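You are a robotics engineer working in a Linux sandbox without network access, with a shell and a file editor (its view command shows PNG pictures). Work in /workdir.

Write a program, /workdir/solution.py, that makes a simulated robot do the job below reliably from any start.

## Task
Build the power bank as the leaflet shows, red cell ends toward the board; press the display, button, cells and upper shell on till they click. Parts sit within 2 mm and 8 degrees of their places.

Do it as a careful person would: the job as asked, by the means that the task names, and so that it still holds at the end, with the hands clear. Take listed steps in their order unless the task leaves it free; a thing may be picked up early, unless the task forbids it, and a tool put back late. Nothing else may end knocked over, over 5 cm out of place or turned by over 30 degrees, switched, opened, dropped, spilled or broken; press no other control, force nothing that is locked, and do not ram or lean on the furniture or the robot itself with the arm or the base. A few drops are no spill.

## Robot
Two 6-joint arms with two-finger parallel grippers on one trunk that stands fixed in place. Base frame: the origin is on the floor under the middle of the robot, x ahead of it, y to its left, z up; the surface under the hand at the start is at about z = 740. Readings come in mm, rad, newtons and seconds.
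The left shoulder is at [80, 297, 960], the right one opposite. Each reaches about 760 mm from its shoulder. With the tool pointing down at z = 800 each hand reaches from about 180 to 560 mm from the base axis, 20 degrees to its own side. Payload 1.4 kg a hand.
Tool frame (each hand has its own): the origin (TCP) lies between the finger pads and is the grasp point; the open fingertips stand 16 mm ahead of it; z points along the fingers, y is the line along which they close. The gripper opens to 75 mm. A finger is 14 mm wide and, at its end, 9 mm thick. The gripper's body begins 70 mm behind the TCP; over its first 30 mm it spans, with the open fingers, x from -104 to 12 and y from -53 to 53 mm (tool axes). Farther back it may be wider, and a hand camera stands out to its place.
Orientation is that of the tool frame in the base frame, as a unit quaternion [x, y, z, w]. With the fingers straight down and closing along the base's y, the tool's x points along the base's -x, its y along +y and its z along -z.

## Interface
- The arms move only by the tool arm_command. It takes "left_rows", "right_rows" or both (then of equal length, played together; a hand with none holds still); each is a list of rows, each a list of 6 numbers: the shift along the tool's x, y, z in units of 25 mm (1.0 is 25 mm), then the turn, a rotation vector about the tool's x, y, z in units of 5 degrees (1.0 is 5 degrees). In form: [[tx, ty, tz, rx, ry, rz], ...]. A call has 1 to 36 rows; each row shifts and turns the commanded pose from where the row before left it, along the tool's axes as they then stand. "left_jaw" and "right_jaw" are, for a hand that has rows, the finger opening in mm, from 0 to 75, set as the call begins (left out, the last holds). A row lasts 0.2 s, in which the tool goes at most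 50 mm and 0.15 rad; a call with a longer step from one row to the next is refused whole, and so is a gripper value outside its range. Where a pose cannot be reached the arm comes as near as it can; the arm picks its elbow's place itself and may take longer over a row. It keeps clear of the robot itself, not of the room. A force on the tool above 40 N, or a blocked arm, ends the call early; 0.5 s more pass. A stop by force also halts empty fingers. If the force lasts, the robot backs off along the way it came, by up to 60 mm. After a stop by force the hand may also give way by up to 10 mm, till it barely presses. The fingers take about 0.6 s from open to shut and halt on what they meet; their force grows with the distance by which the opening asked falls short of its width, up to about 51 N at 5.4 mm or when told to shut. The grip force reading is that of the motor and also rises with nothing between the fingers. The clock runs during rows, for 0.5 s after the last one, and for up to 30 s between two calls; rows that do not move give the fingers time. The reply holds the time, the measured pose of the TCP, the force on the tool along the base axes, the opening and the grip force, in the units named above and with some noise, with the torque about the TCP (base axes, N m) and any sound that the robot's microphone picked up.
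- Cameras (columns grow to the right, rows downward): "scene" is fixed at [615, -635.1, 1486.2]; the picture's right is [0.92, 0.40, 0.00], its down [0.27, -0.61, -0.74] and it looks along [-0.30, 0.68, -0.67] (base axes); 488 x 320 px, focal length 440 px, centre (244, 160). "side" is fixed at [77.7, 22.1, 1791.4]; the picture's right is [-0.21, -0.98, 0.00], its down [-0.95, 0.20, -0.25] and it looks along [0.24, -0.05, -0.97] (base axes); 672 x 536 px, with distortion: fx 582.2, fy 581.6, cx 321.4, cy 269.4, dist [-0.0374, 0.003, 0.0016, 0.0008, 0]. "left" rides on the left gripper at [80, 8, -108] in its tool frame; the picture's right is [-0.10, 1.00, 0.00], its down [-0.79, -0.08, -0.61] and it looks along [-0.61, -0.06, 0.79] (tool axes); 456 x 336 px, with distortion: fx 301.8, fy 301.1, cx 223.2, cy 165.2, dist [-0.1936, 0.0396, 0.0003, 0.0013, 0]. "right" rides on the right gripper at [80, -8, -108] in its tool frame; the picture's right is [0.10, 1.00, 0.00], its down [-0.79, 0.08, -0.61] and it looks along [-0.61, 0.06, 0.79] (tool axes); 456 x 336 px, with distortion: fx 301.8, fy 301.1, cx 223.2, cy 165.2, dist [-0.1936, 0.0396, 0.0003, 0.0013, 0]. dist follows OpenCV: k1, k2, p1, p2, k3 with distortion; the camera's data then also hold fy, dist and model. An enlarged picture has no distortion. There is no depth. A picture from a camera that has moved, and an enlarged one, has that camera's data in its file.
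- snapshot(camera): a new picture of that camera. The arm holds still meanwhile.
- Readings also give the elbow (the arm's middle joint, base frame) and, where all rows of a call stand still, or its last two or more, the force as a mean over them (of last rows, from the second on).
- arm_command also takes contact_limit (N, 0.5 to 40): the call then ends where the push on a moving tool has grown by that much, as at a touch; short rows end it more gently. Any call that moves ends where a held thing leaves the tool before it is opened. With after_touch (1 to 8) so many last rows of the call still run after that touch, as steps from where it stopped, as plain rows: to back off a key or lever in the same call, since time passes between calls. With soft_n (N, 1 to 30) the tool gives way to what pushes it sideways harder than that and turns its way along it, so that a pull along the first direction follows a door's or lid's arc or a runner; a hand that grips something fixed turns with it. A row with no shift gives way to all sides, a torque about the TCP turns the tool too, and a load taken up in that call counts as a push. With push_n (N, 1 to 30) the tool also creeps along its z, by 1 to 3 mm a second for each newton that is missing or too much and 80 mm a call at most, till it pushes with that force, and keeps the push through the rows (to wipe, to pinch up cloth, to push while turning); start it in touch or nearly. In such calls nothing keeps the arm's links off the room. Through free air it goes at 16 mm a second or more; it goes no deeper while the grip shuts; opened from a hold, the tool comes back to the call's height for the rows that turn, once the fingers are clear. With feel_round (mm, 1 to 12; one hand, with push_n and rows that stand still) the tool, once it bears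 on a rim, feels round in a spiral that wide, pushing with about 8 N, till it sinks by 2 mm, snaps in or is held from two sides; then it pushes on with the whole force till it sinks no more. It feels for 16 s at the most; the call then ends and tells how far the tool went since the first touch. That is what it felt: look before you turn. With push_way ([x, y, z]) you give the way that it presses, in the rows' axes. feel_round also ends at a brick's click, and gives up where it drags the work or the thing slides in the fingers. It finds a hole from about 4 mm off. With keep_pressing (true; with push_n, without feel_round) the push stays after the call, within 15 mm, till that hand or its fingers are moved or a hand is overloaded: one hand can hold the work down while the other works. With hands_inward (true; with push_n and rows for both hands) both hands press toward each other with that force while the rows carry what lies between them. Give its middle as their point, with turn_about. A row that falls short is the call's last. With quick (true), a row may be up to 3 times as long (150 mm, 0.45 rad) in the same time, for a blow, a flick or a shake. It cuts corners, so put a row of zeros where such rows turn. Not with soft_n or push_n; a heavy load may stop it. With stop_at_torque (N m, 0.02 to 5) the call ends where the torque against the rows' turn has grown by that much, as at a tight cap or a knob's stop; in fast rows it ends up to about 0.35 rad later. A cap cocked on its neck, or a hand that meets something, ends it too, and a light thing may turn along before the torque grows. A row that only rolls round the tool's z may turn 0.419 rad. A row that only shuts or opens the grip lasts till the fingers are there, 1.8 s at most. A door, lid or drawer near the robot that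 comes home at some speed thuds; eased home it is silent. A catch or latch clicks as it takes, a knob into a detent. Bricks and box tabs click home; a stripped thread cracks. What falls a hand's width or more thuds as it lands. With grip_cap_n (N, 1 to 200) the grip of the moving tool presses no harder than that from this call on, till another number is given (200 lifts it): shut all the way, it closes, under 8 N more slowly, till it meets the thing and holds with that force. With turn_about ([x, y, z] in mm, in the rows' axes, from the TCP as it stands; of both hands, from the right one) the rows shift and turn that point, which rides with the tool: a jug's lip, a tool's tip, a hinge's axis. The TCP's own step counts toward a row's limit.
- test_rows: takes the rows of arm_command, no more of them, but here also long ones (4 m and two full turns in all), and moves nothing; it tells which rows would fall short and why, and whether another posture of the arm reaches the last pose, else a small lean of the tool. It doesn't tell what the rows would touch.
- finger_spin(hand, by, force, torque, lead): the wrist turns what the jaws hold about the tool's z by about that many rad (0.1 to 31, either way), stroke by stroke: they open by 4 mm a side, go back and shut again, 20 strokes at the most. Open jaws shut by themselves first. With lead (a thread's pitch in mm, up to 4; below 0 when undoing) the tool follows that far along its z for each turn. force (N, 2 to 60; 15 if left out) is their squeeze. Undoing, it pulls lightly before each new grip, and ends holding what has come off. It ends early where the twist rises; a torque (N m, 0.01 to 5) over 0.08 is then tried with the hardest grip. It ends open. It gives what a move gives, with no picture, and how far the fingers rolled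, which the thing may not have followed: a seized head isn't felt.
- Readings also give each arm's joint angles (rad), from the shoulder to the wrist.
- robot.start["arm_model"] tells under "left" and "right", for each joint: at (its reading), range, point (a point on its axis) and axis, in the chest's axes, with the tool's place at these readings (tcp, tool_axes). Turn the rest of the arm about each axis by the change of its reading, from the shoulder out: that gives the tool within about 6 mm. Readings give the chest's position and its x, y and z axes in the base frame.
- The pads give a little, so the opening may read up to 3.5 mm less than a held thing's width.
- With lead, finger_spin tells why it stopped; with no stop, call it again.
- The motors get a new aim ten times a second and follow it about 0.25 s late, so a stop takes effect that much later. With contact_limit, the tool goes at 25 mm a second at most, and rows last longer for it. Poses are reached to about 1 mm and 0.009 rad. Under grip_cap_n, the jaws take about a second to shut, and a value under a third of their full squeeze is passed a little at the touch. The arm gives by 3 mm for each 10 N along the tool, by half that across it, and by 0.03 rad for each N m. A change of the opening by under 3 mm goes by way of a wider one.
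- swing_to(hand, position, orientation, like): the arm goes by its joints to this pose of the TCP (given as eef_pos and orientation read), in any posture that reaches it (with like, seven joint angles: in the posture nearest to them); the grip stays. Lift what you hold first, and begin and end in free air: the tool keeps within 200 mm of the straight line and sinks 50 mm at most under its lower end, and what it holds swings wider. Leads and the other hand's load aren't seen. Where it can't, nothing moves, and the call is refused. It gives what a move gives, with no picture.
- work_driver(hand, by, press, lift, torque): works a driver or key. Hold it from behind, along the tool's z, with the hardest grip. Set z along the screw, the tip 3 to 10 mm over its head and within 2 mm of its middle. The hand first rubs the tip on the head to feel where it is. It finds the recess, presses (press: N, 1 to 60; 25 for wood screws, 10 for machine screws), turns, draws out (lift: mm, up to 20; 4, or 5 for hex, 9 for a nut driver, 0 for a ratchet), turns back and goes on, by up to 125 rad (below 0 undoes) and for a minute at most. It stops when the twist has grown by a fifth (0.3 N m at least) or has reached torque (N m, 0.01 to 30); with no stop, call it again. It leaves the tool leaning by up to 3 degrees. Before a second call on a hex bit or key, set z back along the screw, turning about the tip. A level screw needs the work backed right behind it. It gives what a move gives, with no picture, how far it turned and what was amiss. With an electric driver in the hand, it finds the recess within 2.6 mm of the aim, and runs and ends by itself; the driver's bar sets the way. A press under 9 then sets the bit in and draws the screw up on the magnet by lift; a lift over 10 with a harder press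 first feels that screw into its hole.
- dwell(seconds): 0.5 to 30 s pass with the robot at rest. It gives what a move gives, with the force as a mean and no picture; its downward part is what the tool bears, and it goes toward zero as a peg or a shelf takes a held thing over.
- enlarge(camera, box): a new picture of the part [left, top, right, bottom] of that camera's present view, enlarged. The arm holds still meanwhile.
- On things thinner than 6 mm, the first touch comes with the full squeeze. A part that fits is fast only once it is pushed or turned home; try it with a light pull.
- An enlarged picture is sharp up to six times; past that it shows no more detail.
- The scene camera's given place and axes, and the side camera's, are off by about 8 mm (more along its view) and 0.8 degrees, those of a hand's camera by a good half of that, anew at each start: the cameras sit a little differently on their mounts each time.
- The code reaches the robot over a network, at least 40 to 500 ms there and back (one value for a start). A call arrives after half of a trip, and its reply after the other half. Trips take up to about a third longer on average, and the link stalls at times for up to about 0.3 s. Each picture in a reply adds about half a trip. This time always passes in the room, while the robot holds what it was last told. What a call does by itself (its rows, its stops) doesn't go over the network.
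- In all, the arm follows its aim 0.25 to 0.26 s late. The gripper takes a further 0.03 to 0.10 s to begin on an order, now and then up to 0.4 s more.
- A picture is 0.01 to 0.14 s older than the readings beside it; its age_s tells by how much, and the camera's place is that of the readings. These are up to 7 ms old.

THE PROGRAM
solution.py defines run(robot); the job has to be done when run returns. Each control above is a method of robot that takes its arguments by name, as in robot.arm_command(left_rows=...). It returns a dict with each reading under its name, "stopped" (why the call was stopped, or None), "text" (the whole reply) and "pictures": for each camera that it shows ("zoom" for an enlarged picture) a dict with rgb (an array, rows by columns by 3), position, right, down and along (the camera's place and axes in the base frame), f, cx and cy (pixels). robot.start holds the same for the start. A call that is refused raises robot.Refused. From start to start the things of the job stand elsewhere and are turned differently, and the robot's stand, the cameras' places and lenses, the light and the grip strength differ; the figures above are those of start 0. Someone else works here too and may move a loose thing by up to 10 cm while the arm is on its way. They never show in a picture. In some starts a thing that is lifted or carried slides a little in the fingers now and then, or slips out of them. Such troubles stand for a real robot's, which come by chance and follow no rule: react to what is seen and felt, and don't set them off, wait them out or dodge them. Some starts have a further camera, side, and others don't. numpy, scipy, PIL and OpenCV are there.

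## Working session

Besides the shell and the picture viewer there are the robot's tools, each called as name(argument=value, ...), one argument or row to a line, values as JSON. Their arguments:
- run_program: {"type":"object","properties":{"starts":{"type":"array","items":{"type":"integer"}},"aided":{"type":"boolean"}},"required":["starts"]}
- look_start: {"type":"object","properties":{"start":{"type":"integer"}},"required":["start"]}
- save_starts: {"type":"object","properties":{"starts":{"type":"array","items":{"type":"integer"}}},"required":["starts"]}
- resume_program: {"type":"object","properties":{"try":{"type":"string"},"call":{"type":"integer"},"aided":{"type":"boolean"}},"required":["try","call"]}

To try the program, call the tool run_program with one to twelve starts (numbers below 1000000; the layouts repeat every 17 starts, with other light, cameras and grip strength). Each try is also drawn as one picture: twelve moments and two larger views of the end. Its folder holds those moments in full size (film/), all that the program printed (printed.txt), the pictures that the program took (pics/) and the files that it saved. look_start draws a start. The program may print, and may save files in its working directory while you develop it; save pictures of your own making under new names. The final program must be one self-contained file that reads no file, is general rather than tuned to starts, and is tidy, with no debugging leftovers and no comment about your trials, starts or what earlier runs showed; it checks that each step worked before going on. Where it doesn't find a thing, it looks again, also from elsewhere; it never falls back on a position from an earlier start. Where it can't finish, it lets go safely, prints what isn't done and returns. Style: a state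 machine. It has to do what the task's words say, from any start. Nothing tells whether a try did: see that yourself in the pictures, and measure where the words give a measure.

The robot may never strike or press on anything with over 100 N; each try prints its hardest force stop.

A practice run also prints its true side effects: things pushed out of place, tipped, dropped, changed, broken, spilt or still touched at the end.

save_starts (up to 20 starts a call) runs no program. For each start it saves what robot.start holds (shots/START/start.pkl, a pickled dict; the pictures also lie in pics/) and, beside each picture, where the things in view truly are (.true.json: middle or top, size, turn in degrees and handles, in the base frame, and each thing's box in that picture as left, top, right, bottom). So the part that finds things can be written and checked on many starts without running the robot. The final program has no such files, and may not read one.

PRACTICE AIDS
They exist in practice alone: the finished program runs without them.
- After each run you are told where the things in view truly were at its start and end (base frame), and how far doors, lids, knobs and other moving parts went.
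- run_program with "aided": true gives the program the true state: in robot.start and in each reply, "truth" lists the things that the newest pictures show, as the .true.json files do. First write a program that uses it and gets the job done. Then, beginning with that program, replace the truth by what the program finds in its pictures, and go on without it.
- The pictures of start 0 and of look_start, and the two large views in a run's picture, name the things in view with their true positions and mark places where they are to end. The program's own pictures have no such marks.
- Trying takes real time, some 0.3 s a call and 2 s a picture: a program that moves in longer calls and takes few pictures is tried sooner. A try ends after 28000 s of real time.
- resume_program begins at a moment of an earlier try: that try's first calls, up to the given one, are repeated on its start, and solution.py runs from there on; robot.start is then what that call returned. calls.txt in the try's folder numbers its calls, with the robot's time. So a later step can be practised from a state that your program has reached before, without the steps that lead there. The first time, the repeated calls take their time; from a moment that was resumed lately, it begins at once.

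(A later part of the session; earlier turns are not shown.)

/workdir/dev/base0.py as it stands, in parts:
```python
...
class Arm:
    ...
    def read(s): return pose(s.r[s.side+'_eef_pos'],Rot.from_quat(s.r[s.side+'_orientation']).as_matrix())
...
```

```bash
cd /workdir; ls; wc -l solution.py src/*
```

```text
dev
mont.py
pics
runs
shots
snaps
solution.py
src
start0
tmp
  2439 solution.py
   103 src/10_geom.py
    96 src/20_shapes.py
    76 src/22_models.py
   111 src/23_kinds.py
    37 src/25_palette.py
   253 src/30_vision.py
    74 src/40_belief.py
   277 src/50_arm.py
   210 src/60_world.py
   266 src/65_search.py
   160 src/70_room.py
   246 src/80_plan.py
   448 src/90_job.py
  4796 total
```

run_program(
  starts=[214,226,227,229,230,231,232,233,234,235,236,237],
)

```text
start 214: the simulator could not run this start; take another

start 226: the simulator could not run this start; take another

start 227: the simulator could not run this start; take another

start 229: the simulator could not run this start; take another

start 230: the simulator could not run this start; take another

start 231: the simulator could not run this start; take another

start 232: the simulator could not run this start; take another

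start 233: the simulator could not run this start; take another

start 234: the simulator could not run this start; take another

start 235: the simulator could not run this start; take another

start 236: the simulator could not run this start; take another

start 237: the simulator could not run this start; take another
```

```bash
cd /workdir; ls -t runs | head -20; df -h . /tmp | cat; free -m; du -sh runs snaps shots tmp pics 2>/dev/null; python3 -c "import ast;ast.parse(open('solution.py').read());print('ok')"; ps aux --sort=-%mem | head -5
```

```text
032_start183
032_start188
032_start193
032_start195
032_start197
037_start228
037_start225
037_start224
037_start223
037_start222
037_start221
037_start220
037_start219
037_start218
037_start216
037_start215
036_start217
036_start212
036_start213
036_start211
Filesystem      Size  Used Avail Use% Mounted on
/dev/vda        252G  6.6G   75G   9% /
/dev/vda        252G  6.6G   75G   9% /
               total        used        free      shared  buff/cache   available
Mem:            3987         426        3286          13         569        3560
Swap:              0           0           0
4.4G	runs
91M	snaps
100M	shots
4.0K	tmp
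4.0K	pics
ok
USER       PID %CPU %MEM    VSZ   RSS TTY      STAT START   TIME COMMAND
root         1  0.6  0.3  69840 14616 ?        S<Ll 16:18   2:14 /process_api --firecracker-init --addr 0.0.0.0:2024 --max-ws-buffer-size 32768 --block-local-connections --log-vsock-port 5002 --control-vsock-port 5001 --listen-vsock-port 2024 --tcp-readiness-only --auth-required
agent     1210  0.0  0.1   5884  4824 ?        Ss   16:22   0:00 bash /dev/fd/3
agent     6016  0.0  0.1   7112  4192 ?        R    22:06   0:00 ps aux --sort=-%mem
```

run_program(
  starts=[226],
)

```text
start 226: the program ran to its end; ended at 1605 s after 730 calls; force stops 0; side effects: none; picture: runs/039_start226/film.png
truly, at the start (base frame, mm): white lower shell middle [339.0, 1.0, 747.0], turned 75.0 degrees; black contact bar middle [260.0, -150.0, 748.0], turned -30.0 degrees; yellow torch module middle [539.0, -29.0, 751.0], turned -134.0 degrees; green charger board middle [388.0, -184.0, 751.0], turned -36.0 degrees; blue charge display middle [650.0, 51.0, 750.0], turned 99.0 degrees; red button cap middle [280.0, -266.0, 748.0], turned -46.0 degrees; purple cell middle [478.0, -177.0, 752.0], turned -71.0 degrees; purple cell middle [412.0, 132.0, 749.0], turned 76.0 degrees; purple cell middle [492.0, -110.0, 752.0], turned -47.0 degrees; purple cell middle [491.0, -306.0, 749.0], turned 137.0 degrees; grey upper shell middle [565.0, 208.0, 748.0], turned 45.0 degrees; red banana plug middle [213.0, -324.0, 745.0], turned -135.0 degrees; red test lead middle [113.0, -269.0, 743.0]; red banana plug middle [168.0, -369.0, 745.0], turned -135.0 degrees
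truly, at the end (base frame, mm): white lower shell middle [345.0, -4.0, 747.0], turned 74.0 degrees; black contact bar middle [343.0, -13.0, 750.0], turned -106.0 degrees; yellow torch module middle [321.0, -86.0, 751.0], turned 74.0 degrees; green charger board middle [366.0, 68.0, 749.0], turned 74.0 degrees; blue charge display middle [371.0, 60.0, 754.0], turned 74.0 degrees; red button cap middle [352.0, 65.0, 757.0], turned -120.0 degrees; purple cell middle [322.0, -44.0, 752.0], turned 74.0 degrees; purple cell middle [343.0, -50.0, 752.0], turned 74.0 degrees; purple cell middle [342.0, 25.0, 752.0], turned 74.0 degrees; purple cell middle [363.0, 18.0, 752.0], turned 74.0 degrees; grey upper shell middle [345.0, -4.0, 755.0], turned 74.0 degrees; red banana plug middle [213.0, -324.0, 745.0], turned -135.0 degrees; red banana plug middle [168.0, -369.0, 745.0], turned -135.0 degrees
The power bank is built.
```

run_program(
  starts=[214,227,229,230,231,232,233,234,235,236,237],
)

```text
start 214: the program ran to its end; ended at 1298 s after 598 calls; force stops 0; side effects: none; picture: runs/040_start214/film.png
truly, at the start (base frame, mm): white lower shell middle [339.0, -6.0, 747.0], turned -1.0 degrees; black contact bar middle [548.0, 92.0, 751.0], turned -178.0 degrees; yellow torch module middle [405.0, 158.0, 748.0], turned -10.0 degrees; green charger board middle [322.0, 67.0, 744.0], turned 76.0 degrees; blue charge display middle [349.0, -78.0, 747.0], turned -58.0 degrees; red button cap middle [513.0, 39.0, 751.0], turned -163.0 degrees; purple cell middle [290.0, 291.0, 749.0], turned -73.0 degrees; purple cell middle [463.0, 313.0, 749.0], turned -28.0 degrees; purple cell middle [333.0, 171.0, 749.0], turned -75.0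 degrees; purple cell middle [447.0, -182.0, 752.0], turned -6.0 degrees; grey upper shell middle [353.0, 340.0, 748.0], turned 88.0 degrees
truly, at the end (base frame, mm): white lower shell middle [343.0, -10.0, 747.0], turned -1.0 degrees; black contact bar middle [334.0, -9.0, 750.0], turned 179.0 degrees; yellow torch module middle [258.0, -7.0, 751.0], turned -1.0 degrees; green charger board middle [420.0, -11.0, 749.0], turned -1.0 degrees; blue charge display middle [412.0, -18.0, 754.0], turned -1.0 degrees; red button cap middle [413.0, 2.0, 757.0], turned 108.0 degrees; purple cell middle [370.0, 1.0, 752.0], turned -2.0 degrees; purple cell middle [298.0, 3.0, 752.0], turned -1.0 degrees; purple cell middle [298.0, -19.0, 752.0], turned -1.0 degrees; purple cell middle [369.0, -21.0, 752.0], turned -1.0 degrees; grey upper shell middle [343.0, -10.0, 755.0], turned -1.0 degrees; red test lead middle [370.0, -410.0, 743.0]
The power bank is built.

start 227: the program ran to its end; ended at 1783 s after 886 calls; force stops 0; side effects: none; picture: runs/040_start227/film.png
truly, at the start (base frame, mm): white lower shell middle [436.0, 67.0, 747.0], turned 90.0 degrees; black contact bar middle [701.0, 23.0, 750.0], turned -71.0 degrees; yellow torch module middle [703.0, 143.0, 748.0], turned -48.0 degrees; green charger board middle [524.0, -189.0, 744.0], turned 149.0 degrees; blue charge display middle [498.0, -98.0, 747.0], turned 129.0 degrees; red button cap middle [604.0, 210.0, 751.0], turned 13.0 degrees; purple cell middle [478.0, 252.0, 749.0], turned -17.0 degrees; purple cell middle [638.0, -42.0, 752.0], turned -57.0 degrees; purple cell middle [670.0, 230.0, 752.0], turned -51.0 degrees; purple cell middle [522.0, 68.0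, 751.0], turned 47.0 degrees; grey upper shell middle [513.0, 384.0, 748.0], turned 34.0 degrees; red test lead middle [470.0, -360.0, 743.0]; red banana plug middle [580.0, -392.0, 745.0], turned -90.0 degrees; black banana plug middle [580.0, -458.0, 745.0], turned -90.0 degrees; red banana plug middle [580.0, -328.0, 745.0], turned -90.0 degrees
truly, at the end (base frame, mm): white lower shell middle [450.0, 68.0, 747.0], turned 90.0 degrees; black contact bar middle [450.0, 58.0, 750.0], turned -90.0 degrees; yellow torch module middle [450.0, -18.0, 751.0], turned 90.0 degrees; green charger board middle [450.0, 144.0, 749.0], turned 90.0 degrees; blue charge display middle [457.0, 137.0, 754.0], turned 91.0 degrees; red button cap middle [437.0, 137.0, 757.0], turned 124.0 degrees; purple cell middle [461.0, 23.0, 752.0], turned 90.0 degrees; purple cell middle [461.0, 94.0, 752.0], turned 90.0 degrees; purple cell middle [438.0, 94.0, 752.0], turned 90.0 degrees; purple cell middle [439.0, 23.0, 752.0], turned 90.0 degrees; grey upper shell middle [450.0, 68.0, 755.0], turned 90.0 degrees
The power bank is built.

start 229: the program ran to its end; ended at 1952 s after 888 calls; force stops 0; side effects: none; picture: runs/040_start229/film.png
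truly, at the start (base frame, mm): white lower shell middle [281.0, 8.0, 747.0], turned 138.0 degrees; black contact bar middle [430.0, 59.0, 751.0], turned -163.0 degrees; yellow torch module middle [487.0, 1.0, 751.0], turned -129.0 degrees; green charger board middle [275.0, -132.0, 744.0], turned 92.0 degrees; blue charge display middle [549.0, -37.0, 749.0], turned 136.0 degrees; red button cap middle [548.0, 22.0, 744.0], turned 92.0 degrees; purple cell middle [328.0, 174.0, 749.0], turned 116.0 degrees; purple cell middle [224.0, 181.0, 749.0], turned 68.0 degrees; purple cell middle [528.0, 177.0, 752.0], turned 120.0 degrees; purple cell middle [457.0, 354.0, 749.0], turned 80.0 degrees; grey upper shell middle [322.0, 347.0, 748.0], turned 146.0 degrees; red banana plug middle [430.0, -378.0, 745.0], turned -90.0 degrees; red test lead middle [320.0, -410.0, 743.0]; leaflet middle [710.0, 66.0, 873.0], turned -96.0 degrees
truly, at the end (base frame, mm): white lower shell middle [368.0, -266.0, 747.0], turned -151.0 degrees; black contact bar middle [376.0, -261.0, 750.0], turned 29.0 degrees; yellow torch module middle [443.0, -225.0, 751.0], turned -151.0 degrees; green charger board middle [302.0, -303.0, 749.0], turned -151.0 degrees; blue charge display middle [305.0, -293.0, 754.0], turned 29.0 degrees; red button cap middle [314.0, -311.0, 757.0], turned -169.0 degrees; purple cell middle [403.0, -235.0, 752.0], turned -151.0 degrees; purple cell middle [350.0, -289.0, 752.0], turned -151.0 degrees; purple cell middle [413.0, -254.0, 752.0], turned -151.0 degrees; purple cell middle [340.0, -269.0, 752.0], turned -151.0 degrees; grey upper shell middle [368.0, -266.0, 755.0], turned -151.0 degrees; red test lead middle [320.0, -410.0, 743.0]; red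 banana plug middle [430.0, -378.0, 745.0], turned -90.0 degrees
Interrupted: the right arm was stopped: stopped in row 13 (right hand): the held thing left the tool; the commanded pose is now the measured one
The power bank is built.

start 230: the program ran to its end; ended at 1831 s after 828 calls; force stops 0; side effects: none; picture: runs/040_start230/film.png
truly, at the start (base frame, mm): white lower shell middle [300.0, 45.0, 747.0], turned 121.0 degrees; black contact bar middle [502.0, -288.0, 748.0], turned -160.0 degrees; yellow torch module middle [498.0, 103.0, 751.0], turned -92.0 degrees; green charger board middle [446.0, -47.0, 747.0], turned -14.0 degrees; blue charge display middle [511.0, 207.0, 750.0], turned -73.0 degrees; red button cap middle [424.0, -312.0, 748.0], turned -39.0 degrees; purple cell middle [449.0, -118.0, 752.0], turned 21.0 degrees; purple cell middle [483.0, 49.0, 752.0], turned 68.0 degrees; purple cell middle [239.0, 251.0, 749.0], turned -140.0 degrees; purple cell middle [473.0, 144.0, 752.0], turned 32.0 degrees; grey upper shell middle [337.0, 312.0, 748.0], turned -89.0 degrees; red test lead middle [320.0, -410.0, 743.0]; red banana plug middle [429.0, -378.0, 745.0], turned -90.0 degrees; red banana plug middle [429.0, -442.0, 745.0], turned -90.0 degrees; black banana plug middle [430.0, -508.0, 745.0], turned -90.0 degrees
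truly, at the end (base frame, mm): white lower shell middle [348.0, 73.0, 747.0], turned 100.0 degrees; black contact bar middle [349.0, 64.0, 750.0], turned -79.0 degrees; yellow torch module middle [363.0, -11.0, 751.0], turned 100.0 degrees; green charger board middle [335.0, 148.0, 749.0], turned 100.0 degrees; blue charge display middle [343.0, 142.0, 754.0], turned -80.0 degrees; red button cap middle [323.0, 139.0, 757.0], turned 59.0 degrees; purple cell middle [332.0, 97.0, 752.0], turned 100.0 degrees; purple cell middle [345.0, 27.0, 752.0], turned 100.0 degrees; purple cell middle [354.0, 101.0, 752.0], turned 100.0 degrees; purple cell middle [367.0, 31.0, 752.0], turned 100.0 degrees; grey upper shell middle [348.0, 73.0, 755.0], turned 100.0 degrees; red test lead middle [320.0, -410.0, 743.0]; red banana plug middle [429.0, -378.0, 745.0], turned -90.0 degrees
Interrupted: the right arm was stopped: stopped in row 12 (right hand): the held thing left the tool; the commanded pose is now the measured one
The power bank is built.

start 231: the program ran to its end; ended at 1058 s after 518 calls; force stops 0; side effects: none; picture: runs/040_start231/film.png
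truly, at the start (base frame, mm): white lower shell middle [339.0, -6.0, 747.0], turned -1.0 degrees; black contact bar middle [548.0, 92.0, 751.0], turned -178.0 degrees; yellow torch module middle [405.0, 158.0, 748.0], turned -10.0 degrees; green charger board middle [322.0, 67.0, 744.0], turned 76.0 degrees; blue charge display middle [349.0, -78.0, 747.0], turned -58.0 degrees; red button cap middle [513.0, 39.0, 751.0], turned -163.0 degrees; purple cell middle [290.0, 291.0, 749.0], turned -73.0 degrees; purple cell middle [463.0, 313.0, 749.0], turned -28.0 degrees; purple cell middle [333.0, 171.0, 749.0], turned -75.0 degrees; purple cell middle [447.0, -182.0, 752.0], turned -6.0 degrees; grey upper shell middle [353.0, 340.0, 748.0], turned 88.0 degrees; red test lead middle [370.0, -410.0, 743.0]; red banana plug middle [479.0, -378.0, 745.0], turned -90.0 degrees; red banana plug middle [479.0, -442.0, 745.0], turned -90.0 degrees
truly, at the end (base frame, mm): white lower shell middle [339.0, -15.0, 747.0], turned -2.0 degrees; black contact bar middle [330.0, -15.0, 750.0], turned -2.0 degrees; yellow torch module middle [254.0, -12.0, 751.0], turned -2.0 degrees; green charger board middle [416.0, -19.0, 749.0], turned -2.0 degrees; blue charge display middle [408.0, -26.0, 754.0], turned -2.0 degrees; red button cap middle [409.0, -6.0, 757.0], turned -110.0 degrees; purple cell middle [366.0, -5.0, 752.0], turned -2.0 degrees; purple cell middle [294.0, -25.0, 752.0], turned -2.0 degrees; purple cell middle [365.0, -28.0, 752.0], turned -2.0 degrees; purple cell middle [294.0, -2.0, 752.0], turned -2.0 degrees; grey upper shell middle [339.0, -15.0, 755.0], turned -2.0 degrees; red test lead middle [370.0, -410.0, 743.0]
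The power bank is built.

start 232: the program ran to its end; ended at 1556 s after 783 calls; force stops 0; side effects: none; picture: runs/040_start232/film.png
truly, at the start (base frame, mm): white lower shell middle [434.0, 11.0, 747.0], turned -134.0 degrees; black contact bar middle [678.0, -113.0, 748.0], turned -10.0 degrees; yellow torch module middle [323.0, -88.0, 748.0], turned 55.0 degrees; green charger board middle [553.0, -222.0, 746.0], turned 104.0 degrees; blue charge display middle [478.0, -77.0, 750.0], turned -40.0 degrees; red button cap middle [598.0, -81.0, 751.0], turned 119.0 degrees; purple cell middle [615.0, -146.0, 752.0], turned -145.0 degrees; purple cell middle [385.0, -291.0, 752.0], turned -174.0 degrees; purple cell middle [556.0, 125.0, 749.0], turned -134.0 degrees; purple cell middle [465.0, -207.0, 752.0], turned 53.0 degrees; grey upper shell middle [508.0, 187.0, 748.0], turned -133.0 degrees; red banana plug middle [213.0, -394.0, 745.0], turned -135.0 degrees; red test lead middle [113.0, -340.0, 743.0]; red banana plug middle [168.0, -440.0, 745.0], turned -135.0 degrees; leaflet middle [741.0, -282.0, 873.0], turned -126.0 degrees
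truly, at the end (base frame, mm): white lower shell middle [434.0, 11.0, 747.0], turned -134.0 degrees; black contact bar middle [441.0, 18.0, 750.0], turned -134.0 degrees; yellow torch module middle [493.0, 73.0, 751.0], turned -135.0 degrees; green charger board middle [380.0, -43.0, 749.0], turned -134.0 degrees; blue charge display middle [380.0, -33.0, 754.0], turned -135.0 degrees; red button cap middle [395.0, -47.0, 757.0], turned -4.0 degrees; purple cell middle [407.0, 0.0, 752.0], turned -134.0 degrees; purple cell middle [457.0, 51.0, 752.0], turned -134.0 degrees; purple cell middle [423.0, -16.0, 752.0], turned -134.0 degrees; purple cell middle [473.0, 36.0, 752.0], turned -134.0 degrees; grey upper shell middle [434.0, 11.0, 755.0], turned -134.0 degrees; red banana plug middle [213.0, -394.0, 745.0], turned -135.0 degrees
Interrupted: the right arm was stopped: stopped in row 13 (right hand): the held thing left the tool; the commanded pose is now the measured one
Interrupted: the board slipped out
The power bank is built.

start 233: the program ran to its end; ended at 1249 s after 634 calls; force stops 0; side effects: none; picture: runs/040_start233/film.png
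truly, at the start (base frame, mm): white lower shell middle [295.0, -72.0, 747.0], turned -94.0 degrees; black contact bar middle [446.0, 87.0, 748.0], turned 125.0 degrees; yellow torch module middle [493.0, 111.0, 748.0], turned 20.0 degrees; green charger board middle [317.0, -237.0, 744.0], turned -103.0 degrees; blue charge display middle [394.0, -321.0, 747.0], turned -167.0 degrees; red button cap middle [593.0, 26.0, 751.0], turned 90.0 degrees; purple cell middle [499.0, -112.0, 752.0], turned 122.0 degrees; purple cell middle [600.0, -72.0, 752.0], turned -11.0 degrees; purple cell middle [492.0, 211.0, 749.0], turned 13.0 degrees; purple cell middle [565.0, -147.0, 749.0], turned 49.0 degrees; grey upper shell middle [614.0, 190.0, 748.0], turned -143.0 degrees; red banana plug middle [213.0, -324.0, 745.0], turned -135.0 degrees; red test lead middle [113.0, -269.0, 743.0]; red banana plug middle [168.0, -369.0, 745.0], turned -135.0 degrees; leaflet middle [756.0, -162.0, 873.0], turned -130.0 degrees
truly, at the end (base frame, mm): white lower shell middle [296.0, -71.0, 747.0], turned -94.0 degrees; black contact bar middle [296.0, -61.0, 750.0], turned 86.0 degrees; yellow torch module middle [301.0, 15.0, 751.0], turned -94.0 degrees; green charger board middle [291.0, -146.0, 749.0], turned -94.0 degrees; blue charge display middle [285.0, -139.0, 754.0], turned -94.0 degrees; red button cap middle [305.0, -140.0, 757.0], turned 15.0 degrees; purple cell middle [309.0, -26.0, 752.0], turned -94.0 degrees; purple cell middle [283.0, -97.0, 752.0], turned -94.0 degrees; purple cell middle [287.0, -25.0, 752.0], turned -94.0 degrees; purple cell middle [305.0, -98.0, 752.0], turned -94.0 degrees; grey upper shell middle [296.0, -71.0, 755.0], turned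 -94.0 degrees; red banana plug middle [213.0, -324.0, 745.0], turned -135.0 degrees; red banana plug middle [168.0, -369.0, 745.0], turned -135.0 degrees
The power bank is built.

start 234: the program ran to its end; ended at 1321 s after 667 calls; force stops 0; side effects: none; picture: runs/040_start234/film.png
truly, at the start (base frame, mm): white lower shell middle [328.0, -134.0, 747.0], turned -136.0 degrees; black contact bar middle [263.0, -94.0, 748.0], turned 160.0 degrees; yellow torch module middle [478.0, -199.0, 751.0], turned 49.0 degrees; green charger board middle [225.0, -345.0, 744.0], turned -104.0 degrees; blue charge display middle [450.0, -160.0, 750.0], turned -73.0 degrees; red button cap middle [589.0, -104.0, 751.0], turned 24.0 degrees; purple cell middle [508.0, -27.0, 751.0], turned 172.0 degrees; purple cell middle [202.0, -213.0, 749.0], turned -127.0 degrees; purple cell middle [383.0, 34.0, 749.0], turned 139.0 degrees; purple cell middle [288.0, -220.0, 749.0], turned 44.0 degrees; grey upper shell middle [581.0, 121.0, 748.0], turned 14.0 degrees; leaflet middle [593.0, -398.0, 873.0], turned -150.0 degrees
truly, at the end (base frame, mm): white lower shell middle [329.0, -148.0, 747.0], turned -132.0 degrees; black contact bar middle [335.0, -141.0, 750.0], turned 48.0 degrees; yellow torch module middle [386.0, -84.0, 751.0], turned -132.0 degrees; green charger board middle [277.0, -204.0, 749.0], turned -132.0 degrees; blue charge display middle [277.0, -194.0, 754.0], turned -132.0 degrees; red button cap middle [292.0, -207.0, 757.0], turned 125.0 degrees; purple cell middle [367.0, -122.0, 752.0], turned -132.0 degrees; purple cell middle [319.0, -175.0, 752.0], turned -132.0 degrees; purple cell middle [351.0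, -107.0, 752.0], turned -132.0 degrees; purple cell middle [303.0, -160.0, 752.0], turned -132.0 degrees; grey upper shell middle [329.0, -148.0, 755.0], turned -132.0 degrees
The power bank is built.

start 235: the program ran to its end; ended at 1156 s after 601 calls; force stops 0; side effects: none; picture: runs/040_start235/film.png
truly, at the start (base frame, mm): white lower shell middle [277.0, 0.0, 747.0], turned -75.0 degrees; black contact bar middle [464.0, -266.0, 748.0], turned 173.0 degrees; yellow torch module middle [327.0, -134.0, 748.0], turned -68.0 degrees; green charger board middle [457.0, -31.0, 747.0], turned -139.0 degrees; blue charge display middle [324.0, -251.0, 747.0], turned 149.0 degrees; red button cap middle [470.0, 275.0, 748.0], turned -52.0 degrees; purple cell middle [511.0, 177.0, 752.0], turned 91.0 degrees; purple cell middle [462.0, -115.0, 752.0], turned 168.0 degrees; purple cell middle [535.0, 235.0, 752.0], turned -2.0 degrees; purple cell middle [414.0, 327.0, 749.0], turned 106.0 degrees; grey upper shell middle [306.0, 238.0, 748.0], turned 67.0 degrees; red test lead middle [320.0, -410.0, 743.0]; red banana plug middle [429.0, -442.0, 745.0], turned -90.0 degrees; black banana plug middle [430.0, -508.0, 745.0], turned -90.0 degrees; red banana plug middle [429.0, -378.0, 745.0], turned -90.0 degrees
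truly, at the end (base frame, mm): white lower shell middle [276.0, 2.0, 747.0], turned -75.0 degrees; black contact bar middle [273.0, 11.0, 750.0], turned -75.0 degrees; yellow torch module middle [253.0, 85.0, 751.0], turned -74.0 degrees; green charger board middle [296.0, -72.0, 749.0], turned -74.0 degrees; blue charge display middle [287.0, -67.0, 754.0], turned -74.0 degrees; red button cap middle [306.0, -62.0, 757.0], turned -118.0 degrees; purple cell middle [253.0, 42.0, 752.0], turned -75.0 degrees; purple cell middle [275.0, 48.0, 752.0], turned -75.0 degrees; purple cell middle [294.0, -21.0, 752.0], turned -75.0 degrees; purple cell middle [272.0, -27.0, 752.0], turned -75.0 degrees; grey upper shell middle [276.0, 2.0, 755.0], turned -75.0 degrees; red test lead middle [320.0, -410.0, 743.0]; red banana plug middle [429.0, -378.0, 745.0], turned -90.0 degrees
The power bank is built.

start 236: the program ran to its end; ended at 1593 s after 781 calls; force stops 0; side effects: none; picture: runs/040_start236/film.png
truly, at the start (base frame, mm): white lower shell middle [491.0, 150.0, 747.0], turned 85.0 degrees; black contact bar middle [704.0, -41.0, 750.0], turned -45.0 degrees; yellow torch module middle [489.0, 2.0, 748.0], turned -134.0 degrees; green charger board middle [606.0, 48.0, 747.0], turned -80.0 degrees; blue charge display middle [595.0, 142.0, 750.0], turned 130.0 degrees; red button cap middle [639.0, 110.0, 751.0], turned -109.0 degrees; purple cell middle [547.0, 432.0, 749.0], turned -97.0 degrees; purple cell middle [503.0, -78.0, 749.0], turned -13.0 degrees; purple cell middle [393.0, 276.0, 749.0], turned 41.0 degrees; purple cell middle [409.0, 191.0, 749.0], turned 74.0 degrees; grey upper shell middle [412.0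, 424.0, 748.0], turned 118.0 degrees; red test lead middle [470.0, -310.0, 743.0]; red banana plug middle [579.0, -342.0, 745.0], turned -90.0 degrees; black banana plug middle [580.0, -408.0, 745.0], turned -90.0 degrees; red banana plug middle [579.0, -278.0, 745.0], turned -90.0 degrees
truly, at the end (base frame, mm): white lower shell middle [496.0, 149.0, 747.0], turned 85.0 degrees; black contact bar middle [495.0, 139.0, 750.0], turned -95.0 degrees; yellow torch module middle [488.0, 64.0, 751.0], turned 85.0 degrees; green charger board middle [503.0, 224.0, 749.0], turned 85.0 degrees; blue charge display middle [510.0, 217.0, 754.0], turned -94.0 degrees; red button cap middle [490.0, 218.0, 757.0], turned -153.0 degrees; purple cell middle [509.0, 174.0, 752.0], turned 85.0 degrees; purple cell middle [487.0, 176.0, 752.0], turned 85.0 degrees; purple cell middle [503.0, 103.0, 752.0], turned 85.0 degrees; purple cell middle [481.0, 105.0, 752.0], turned 85.0 degrees; grey upper shell middle [496.0, 149.0, 755.0], turned 85.0 degrees
The power bank is built.

start 237: the program ran to its end; ended at 1779 s after 739 calls; force stops 0; side effects: none; picture: runs/040_start237/film.png
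truly, at the start (base frame, mm): white lower shell middle [275.0, -23.0, 747.0], turned -101.0 degrees; black contact bar middle [421.0, -160.0, 742.0], turned 79.0 degrees; yellow torch module middle [203.0, 141.0, 748.0], turned 102.0 degrees; green charger board middle [533.0, 82.0, 744.0], turned -164.0 degrees; blue charge display middle [494.0, 185.0, 749.0], turned -108.0 degrees; red button cap middle [249.0, 158.0, 748.0], turned -49.0 degrees; purple cell middle [462.0, 87.0, 752.0], turned 79.0 degrees; purple cell middle [305.0, -156.0, 749.0], turned -165.0 degrees; purple cell middle [273.0, 145.0, 749.0], turned 107.0 degrees; purple cell middle [484.0, -199.0, 749.0], turned 2.0 degrees; grey upper shell middle [301.0, 327.0, 748.0], turned 44.0 degrees; red test lead middle [270.0, -360.0, 743.0]; red banana plug middle [379.0, -392.0, 745.0], turned -90.0 degrees; red banana plug middle [379.0, -328.0, 745.0], turned -90.0 degrees; black banana plug middle [380.0, -458.0, 745.0], turned -90.0 degrees
truly, at the end (base frame, mm): white lower shell middle [272.0, -20.0, 747.0], turned -102.0 degrees; black contact bar middle [275.0, -10.0, 750.0], turned 78.0 degrees; yellow torch module middle [289.0, 64.0, 751.0], turned -102.0 degrees; green charger board middle [256.0, -95.0, 749.0], turned -102.0 degrees; blue charge display middle [251.0, -86.0, 754.0], turned -102.0 degrees; red button cap middle [270.0, -90.0, 757.0], turned 29.0 degrees; purple cell middle [256.0, -44.0, 752.0], turned -102.0 degrees; purple cell middle [292.0, 22.0, 752.0], turned -102.0 degrees; purple cell middle [271.0, 27.0, 752.0], turned -102.0 degrees; purple cell middle [278.0, -48.0, 752.0], turned -102.0 degrees; grey upper shell middle [272.0, -20.0, 755.0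], turned -102.0 degrees; red banana plug middle [379.0, -328.0, 745.0], turned -90.0 degrees; red test lead middle [270.0, -360.0, 743.0]; red banana plug middle [379.0, -392.0, 745.0], turned -90.0 degrees
The power bank is built.
```

```bash
cd /workdir; python3 dev/s.py '040_start229' ; python3 dev/s.py '040_start230'; python3 dev/s.py '040_start227'
```

```text
== 040_start229 right hand): the held thing left the tool; the commanded pose is now the measured one | The power bank is built.
88 lowe R47~ 8: a2 g(1,3,-0) aside 
113 torc R11~ 6: a2 g(1,2,1) aside 
139 torc R1 2: a2 g(1,-0,2) a3 D1(0.3,-0.6) c1 I=0.43 
171 cont L60~ 6: a2 g(2,2,1) aside 
202 cont R1 2: a1 g(-1,4,3) a5 D-1(-0.0,-0.9) c-1 I=0.80 
241 boar R0~ 6: a1 g(0,-0,1) aside 
273 boar R1 2: a2 g(1,2,1) a2 D-0(1.2,0.3) c-0 I=0.56 
303 disp L102~ 10: a2 g(0,-1,1) aside 
335 disp R1 2: a2 g(-0,1,0) a3 D0(-2.1,0.8) ! P-1 I=1.01 
371 butt Rr~ 17: a1 g(-1,3,2) aside 
400 butt R46~ 10: a2 g(-1,0,-1) aside 
427 butt R1 2: a3 g(1,2,1) a4 D3(1.3,-1.2) P3 a4 D0(-1.5,0.1) ! P-1 I=0.70 
478 cell L1~ 6: a3 g(-0,1,3) aside 
514 cell R1 2: a2 g(-3,4,2) a3 D0(-1.2,-0.6) c0 I=1.01 a4 ! F-0 I=1.30 
562 cell L5~ 6: a2 g(-3,5,4) aside 
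593 cell R1 2: a1 g(-0,0,0) a2 D-0(-1.9,0.6) c-0 I=1.46 a4 ! F1 I=0.44 
637 cell L53~ 6: a2 g(3,1,1) aside 
668 cell R1 2: a3 g(-1,-1,2) a1 D-0(-2.3,-0.6) c1 I=1.31 a3 ! F-0 I=0.59 
712 cell L58~ 8: a1 g(-3,0,-2) aside 
741 cell R1 2: a2 g(-2,-0,-1) a2 D0(0.6,-0.8) c1 I=1.77 a3 ! F-0 I=0.55 
792 uppe L53~ 6: a2 g(0,1,-0) aside 
818 uppe R1 2: a1 g(0,1,1) <stopped in row 13 (right hand): the held thing left the tool> 
848 uppe R1 2: a2 g(-2,-0,1) a3 D-1(-1.2,1.0) ! P-2 I=2.39
== 040_start230 right hand): the held thing left the tool; the commanded pose is now the measured one | The power bank is built.
124 lowe L1~ 8: a1 g(3,1,-1) aside 
150 torc L7 5: a1 g(-1,1,0) a2 D0(-1.1,-0.8) c0 I=0.58 
181 cont R6 4: a3 g(1,0,0) a8 D1(0.4,0.2) c1 I=0.27 
227 boar R2~ 6: a1 g(-2,3,0) aside 
255 boar L1 2: a2 g(-1,2,0) a5 D-0(0.7,-0.5) c-0 I=0.92 
295 disp L9 5: a2 g(2,-2,-1) a1 ?dis a1 ?dis a1 D-1(-2.0,-0.8) P-1 c-1 I=1.08 a1 ! F0 I=0.70 
345 butt R1~ 6: a2 g(-1,-2,2) aside 
379 butt L0 2: a1 g(-0,-2,1) a3 D1(-0.5,-2.0) ! P-1 I=0.74 
413 cell R0 2: a2 g(-3,-1,-1) <stopped in row 12 (right hand): the held thing left the tool> 
444 cell L2~ 6: a1 g(-0,-0,-0) aside 
471 cell L1 2: a3 g(0,1,1) a3 D-1(0.1,0.1) c-1 I=1.02 a7 ! F-0 I=0.64 
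520 cell R4~ 6: a2 g(2,1,2) aside 
550 cell R0 2: a2 g(-0,1,3) aside 
581 cell L1 2: a3 g(1,0,1) a4 D0(-2.2,-0.3) c0 I=1.14 a1 ! F-0 I=0.36 
628 cell L51~ 7: a2 g(0,-1,-2) aside 
657 cell L1 2: a1 g(0,-0,1) a2 D-1(-0.5,-0.8) c-1 I=1.30 a3 ! F-1 I=0.65 
696 cell L100~ 8: a3 g(-1,-1,2) aside 
724 cell L1 2: a3 g(-2,1,-0) a1 aside 
760 cell L1 3: a2 g(0,1,-0) a1 D0(2.0,-0.8) c1 ! ?low I=inf 
791 uppe L1 2: a1 g(0,-0,-1) a4 ! D0(0.3,-0.6) P0 I=1.27
== 040_start227 The power bank is built.
122 torc Lr~ 28: a2 g(-2,0,2) aside 
154 torc R6 4: a2 g(-1,1,0) a4 D0(0.0,-0.9) c0 I=0.71 
191 cont Rr~ 30: a2 g(1,1,2) ?con ?con ?con ?con aside 
224 cont L7 3: a3 g(-0,0,1) a2 D0(-0.3,0.1) c1 I=0.67 
258 boar R3~ 10: a2 g(-2,2,2) aside 
292 boar L5~ 6: a4 g(-0,-1,1) aside 
331 boar L1 2: a2 g(-0,-1,0) a4 D0(0.4,1.2) c1 I=0.33 
364 disp R60~ 6: a1 g(0,-1,1) aside 
393 disp L7 2: a2 g(1,4,3) a3 D1(-0.9,0.1) P3 c2 I=0.51 a2 ! F-1 I=0.83 
454 butt L50~ 7: a1 g(-1,1,-0) aside 
480 butt L0 2: a3 g(-0,-1,0) a4 D1(0.1,-3.2) ! P-1 I=0.27 
520 cell L6~ 9: a3 g(4,-2,2) aside 
548 cell L3 5: a1 g(0,-2,-0) a2 D1(-2.0,-0.1) c1 I=1.45 a3 ! F-1 I=0.71 
590 cell L98~ 10: a5 g(-2,1,1) aside 
623 cell L3 5: a1 g(0,1,0) a2 D-1(-0.0,0.7) c-1 I=1.35 a5 ! F-1 I=0.35 
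663 cell R61~ 11: a2 g(-1,-0,3) aside 
699 cell L0 6: a1 g(-2,-1,-0) a3 D-0(-0.4,0.7) c-0 I=0.56 a1 ! F-0 I=2.76 
743 cell Lr~ 14: a2 g(-2,3,2) aside 
772 cell L1 2: a2 g(-1,-4,-0) a3 D1(-0.8,0.3) c1 I=0.59 a2 ! F-1 I=1.17 
818 uppe L4~ 8: a2 g(0,-2,-0) aside 
846 uppe L1 4: a1 g(-0,-0,2) a5 D0(0.9,0.4) ! P-0 I=1.55
```

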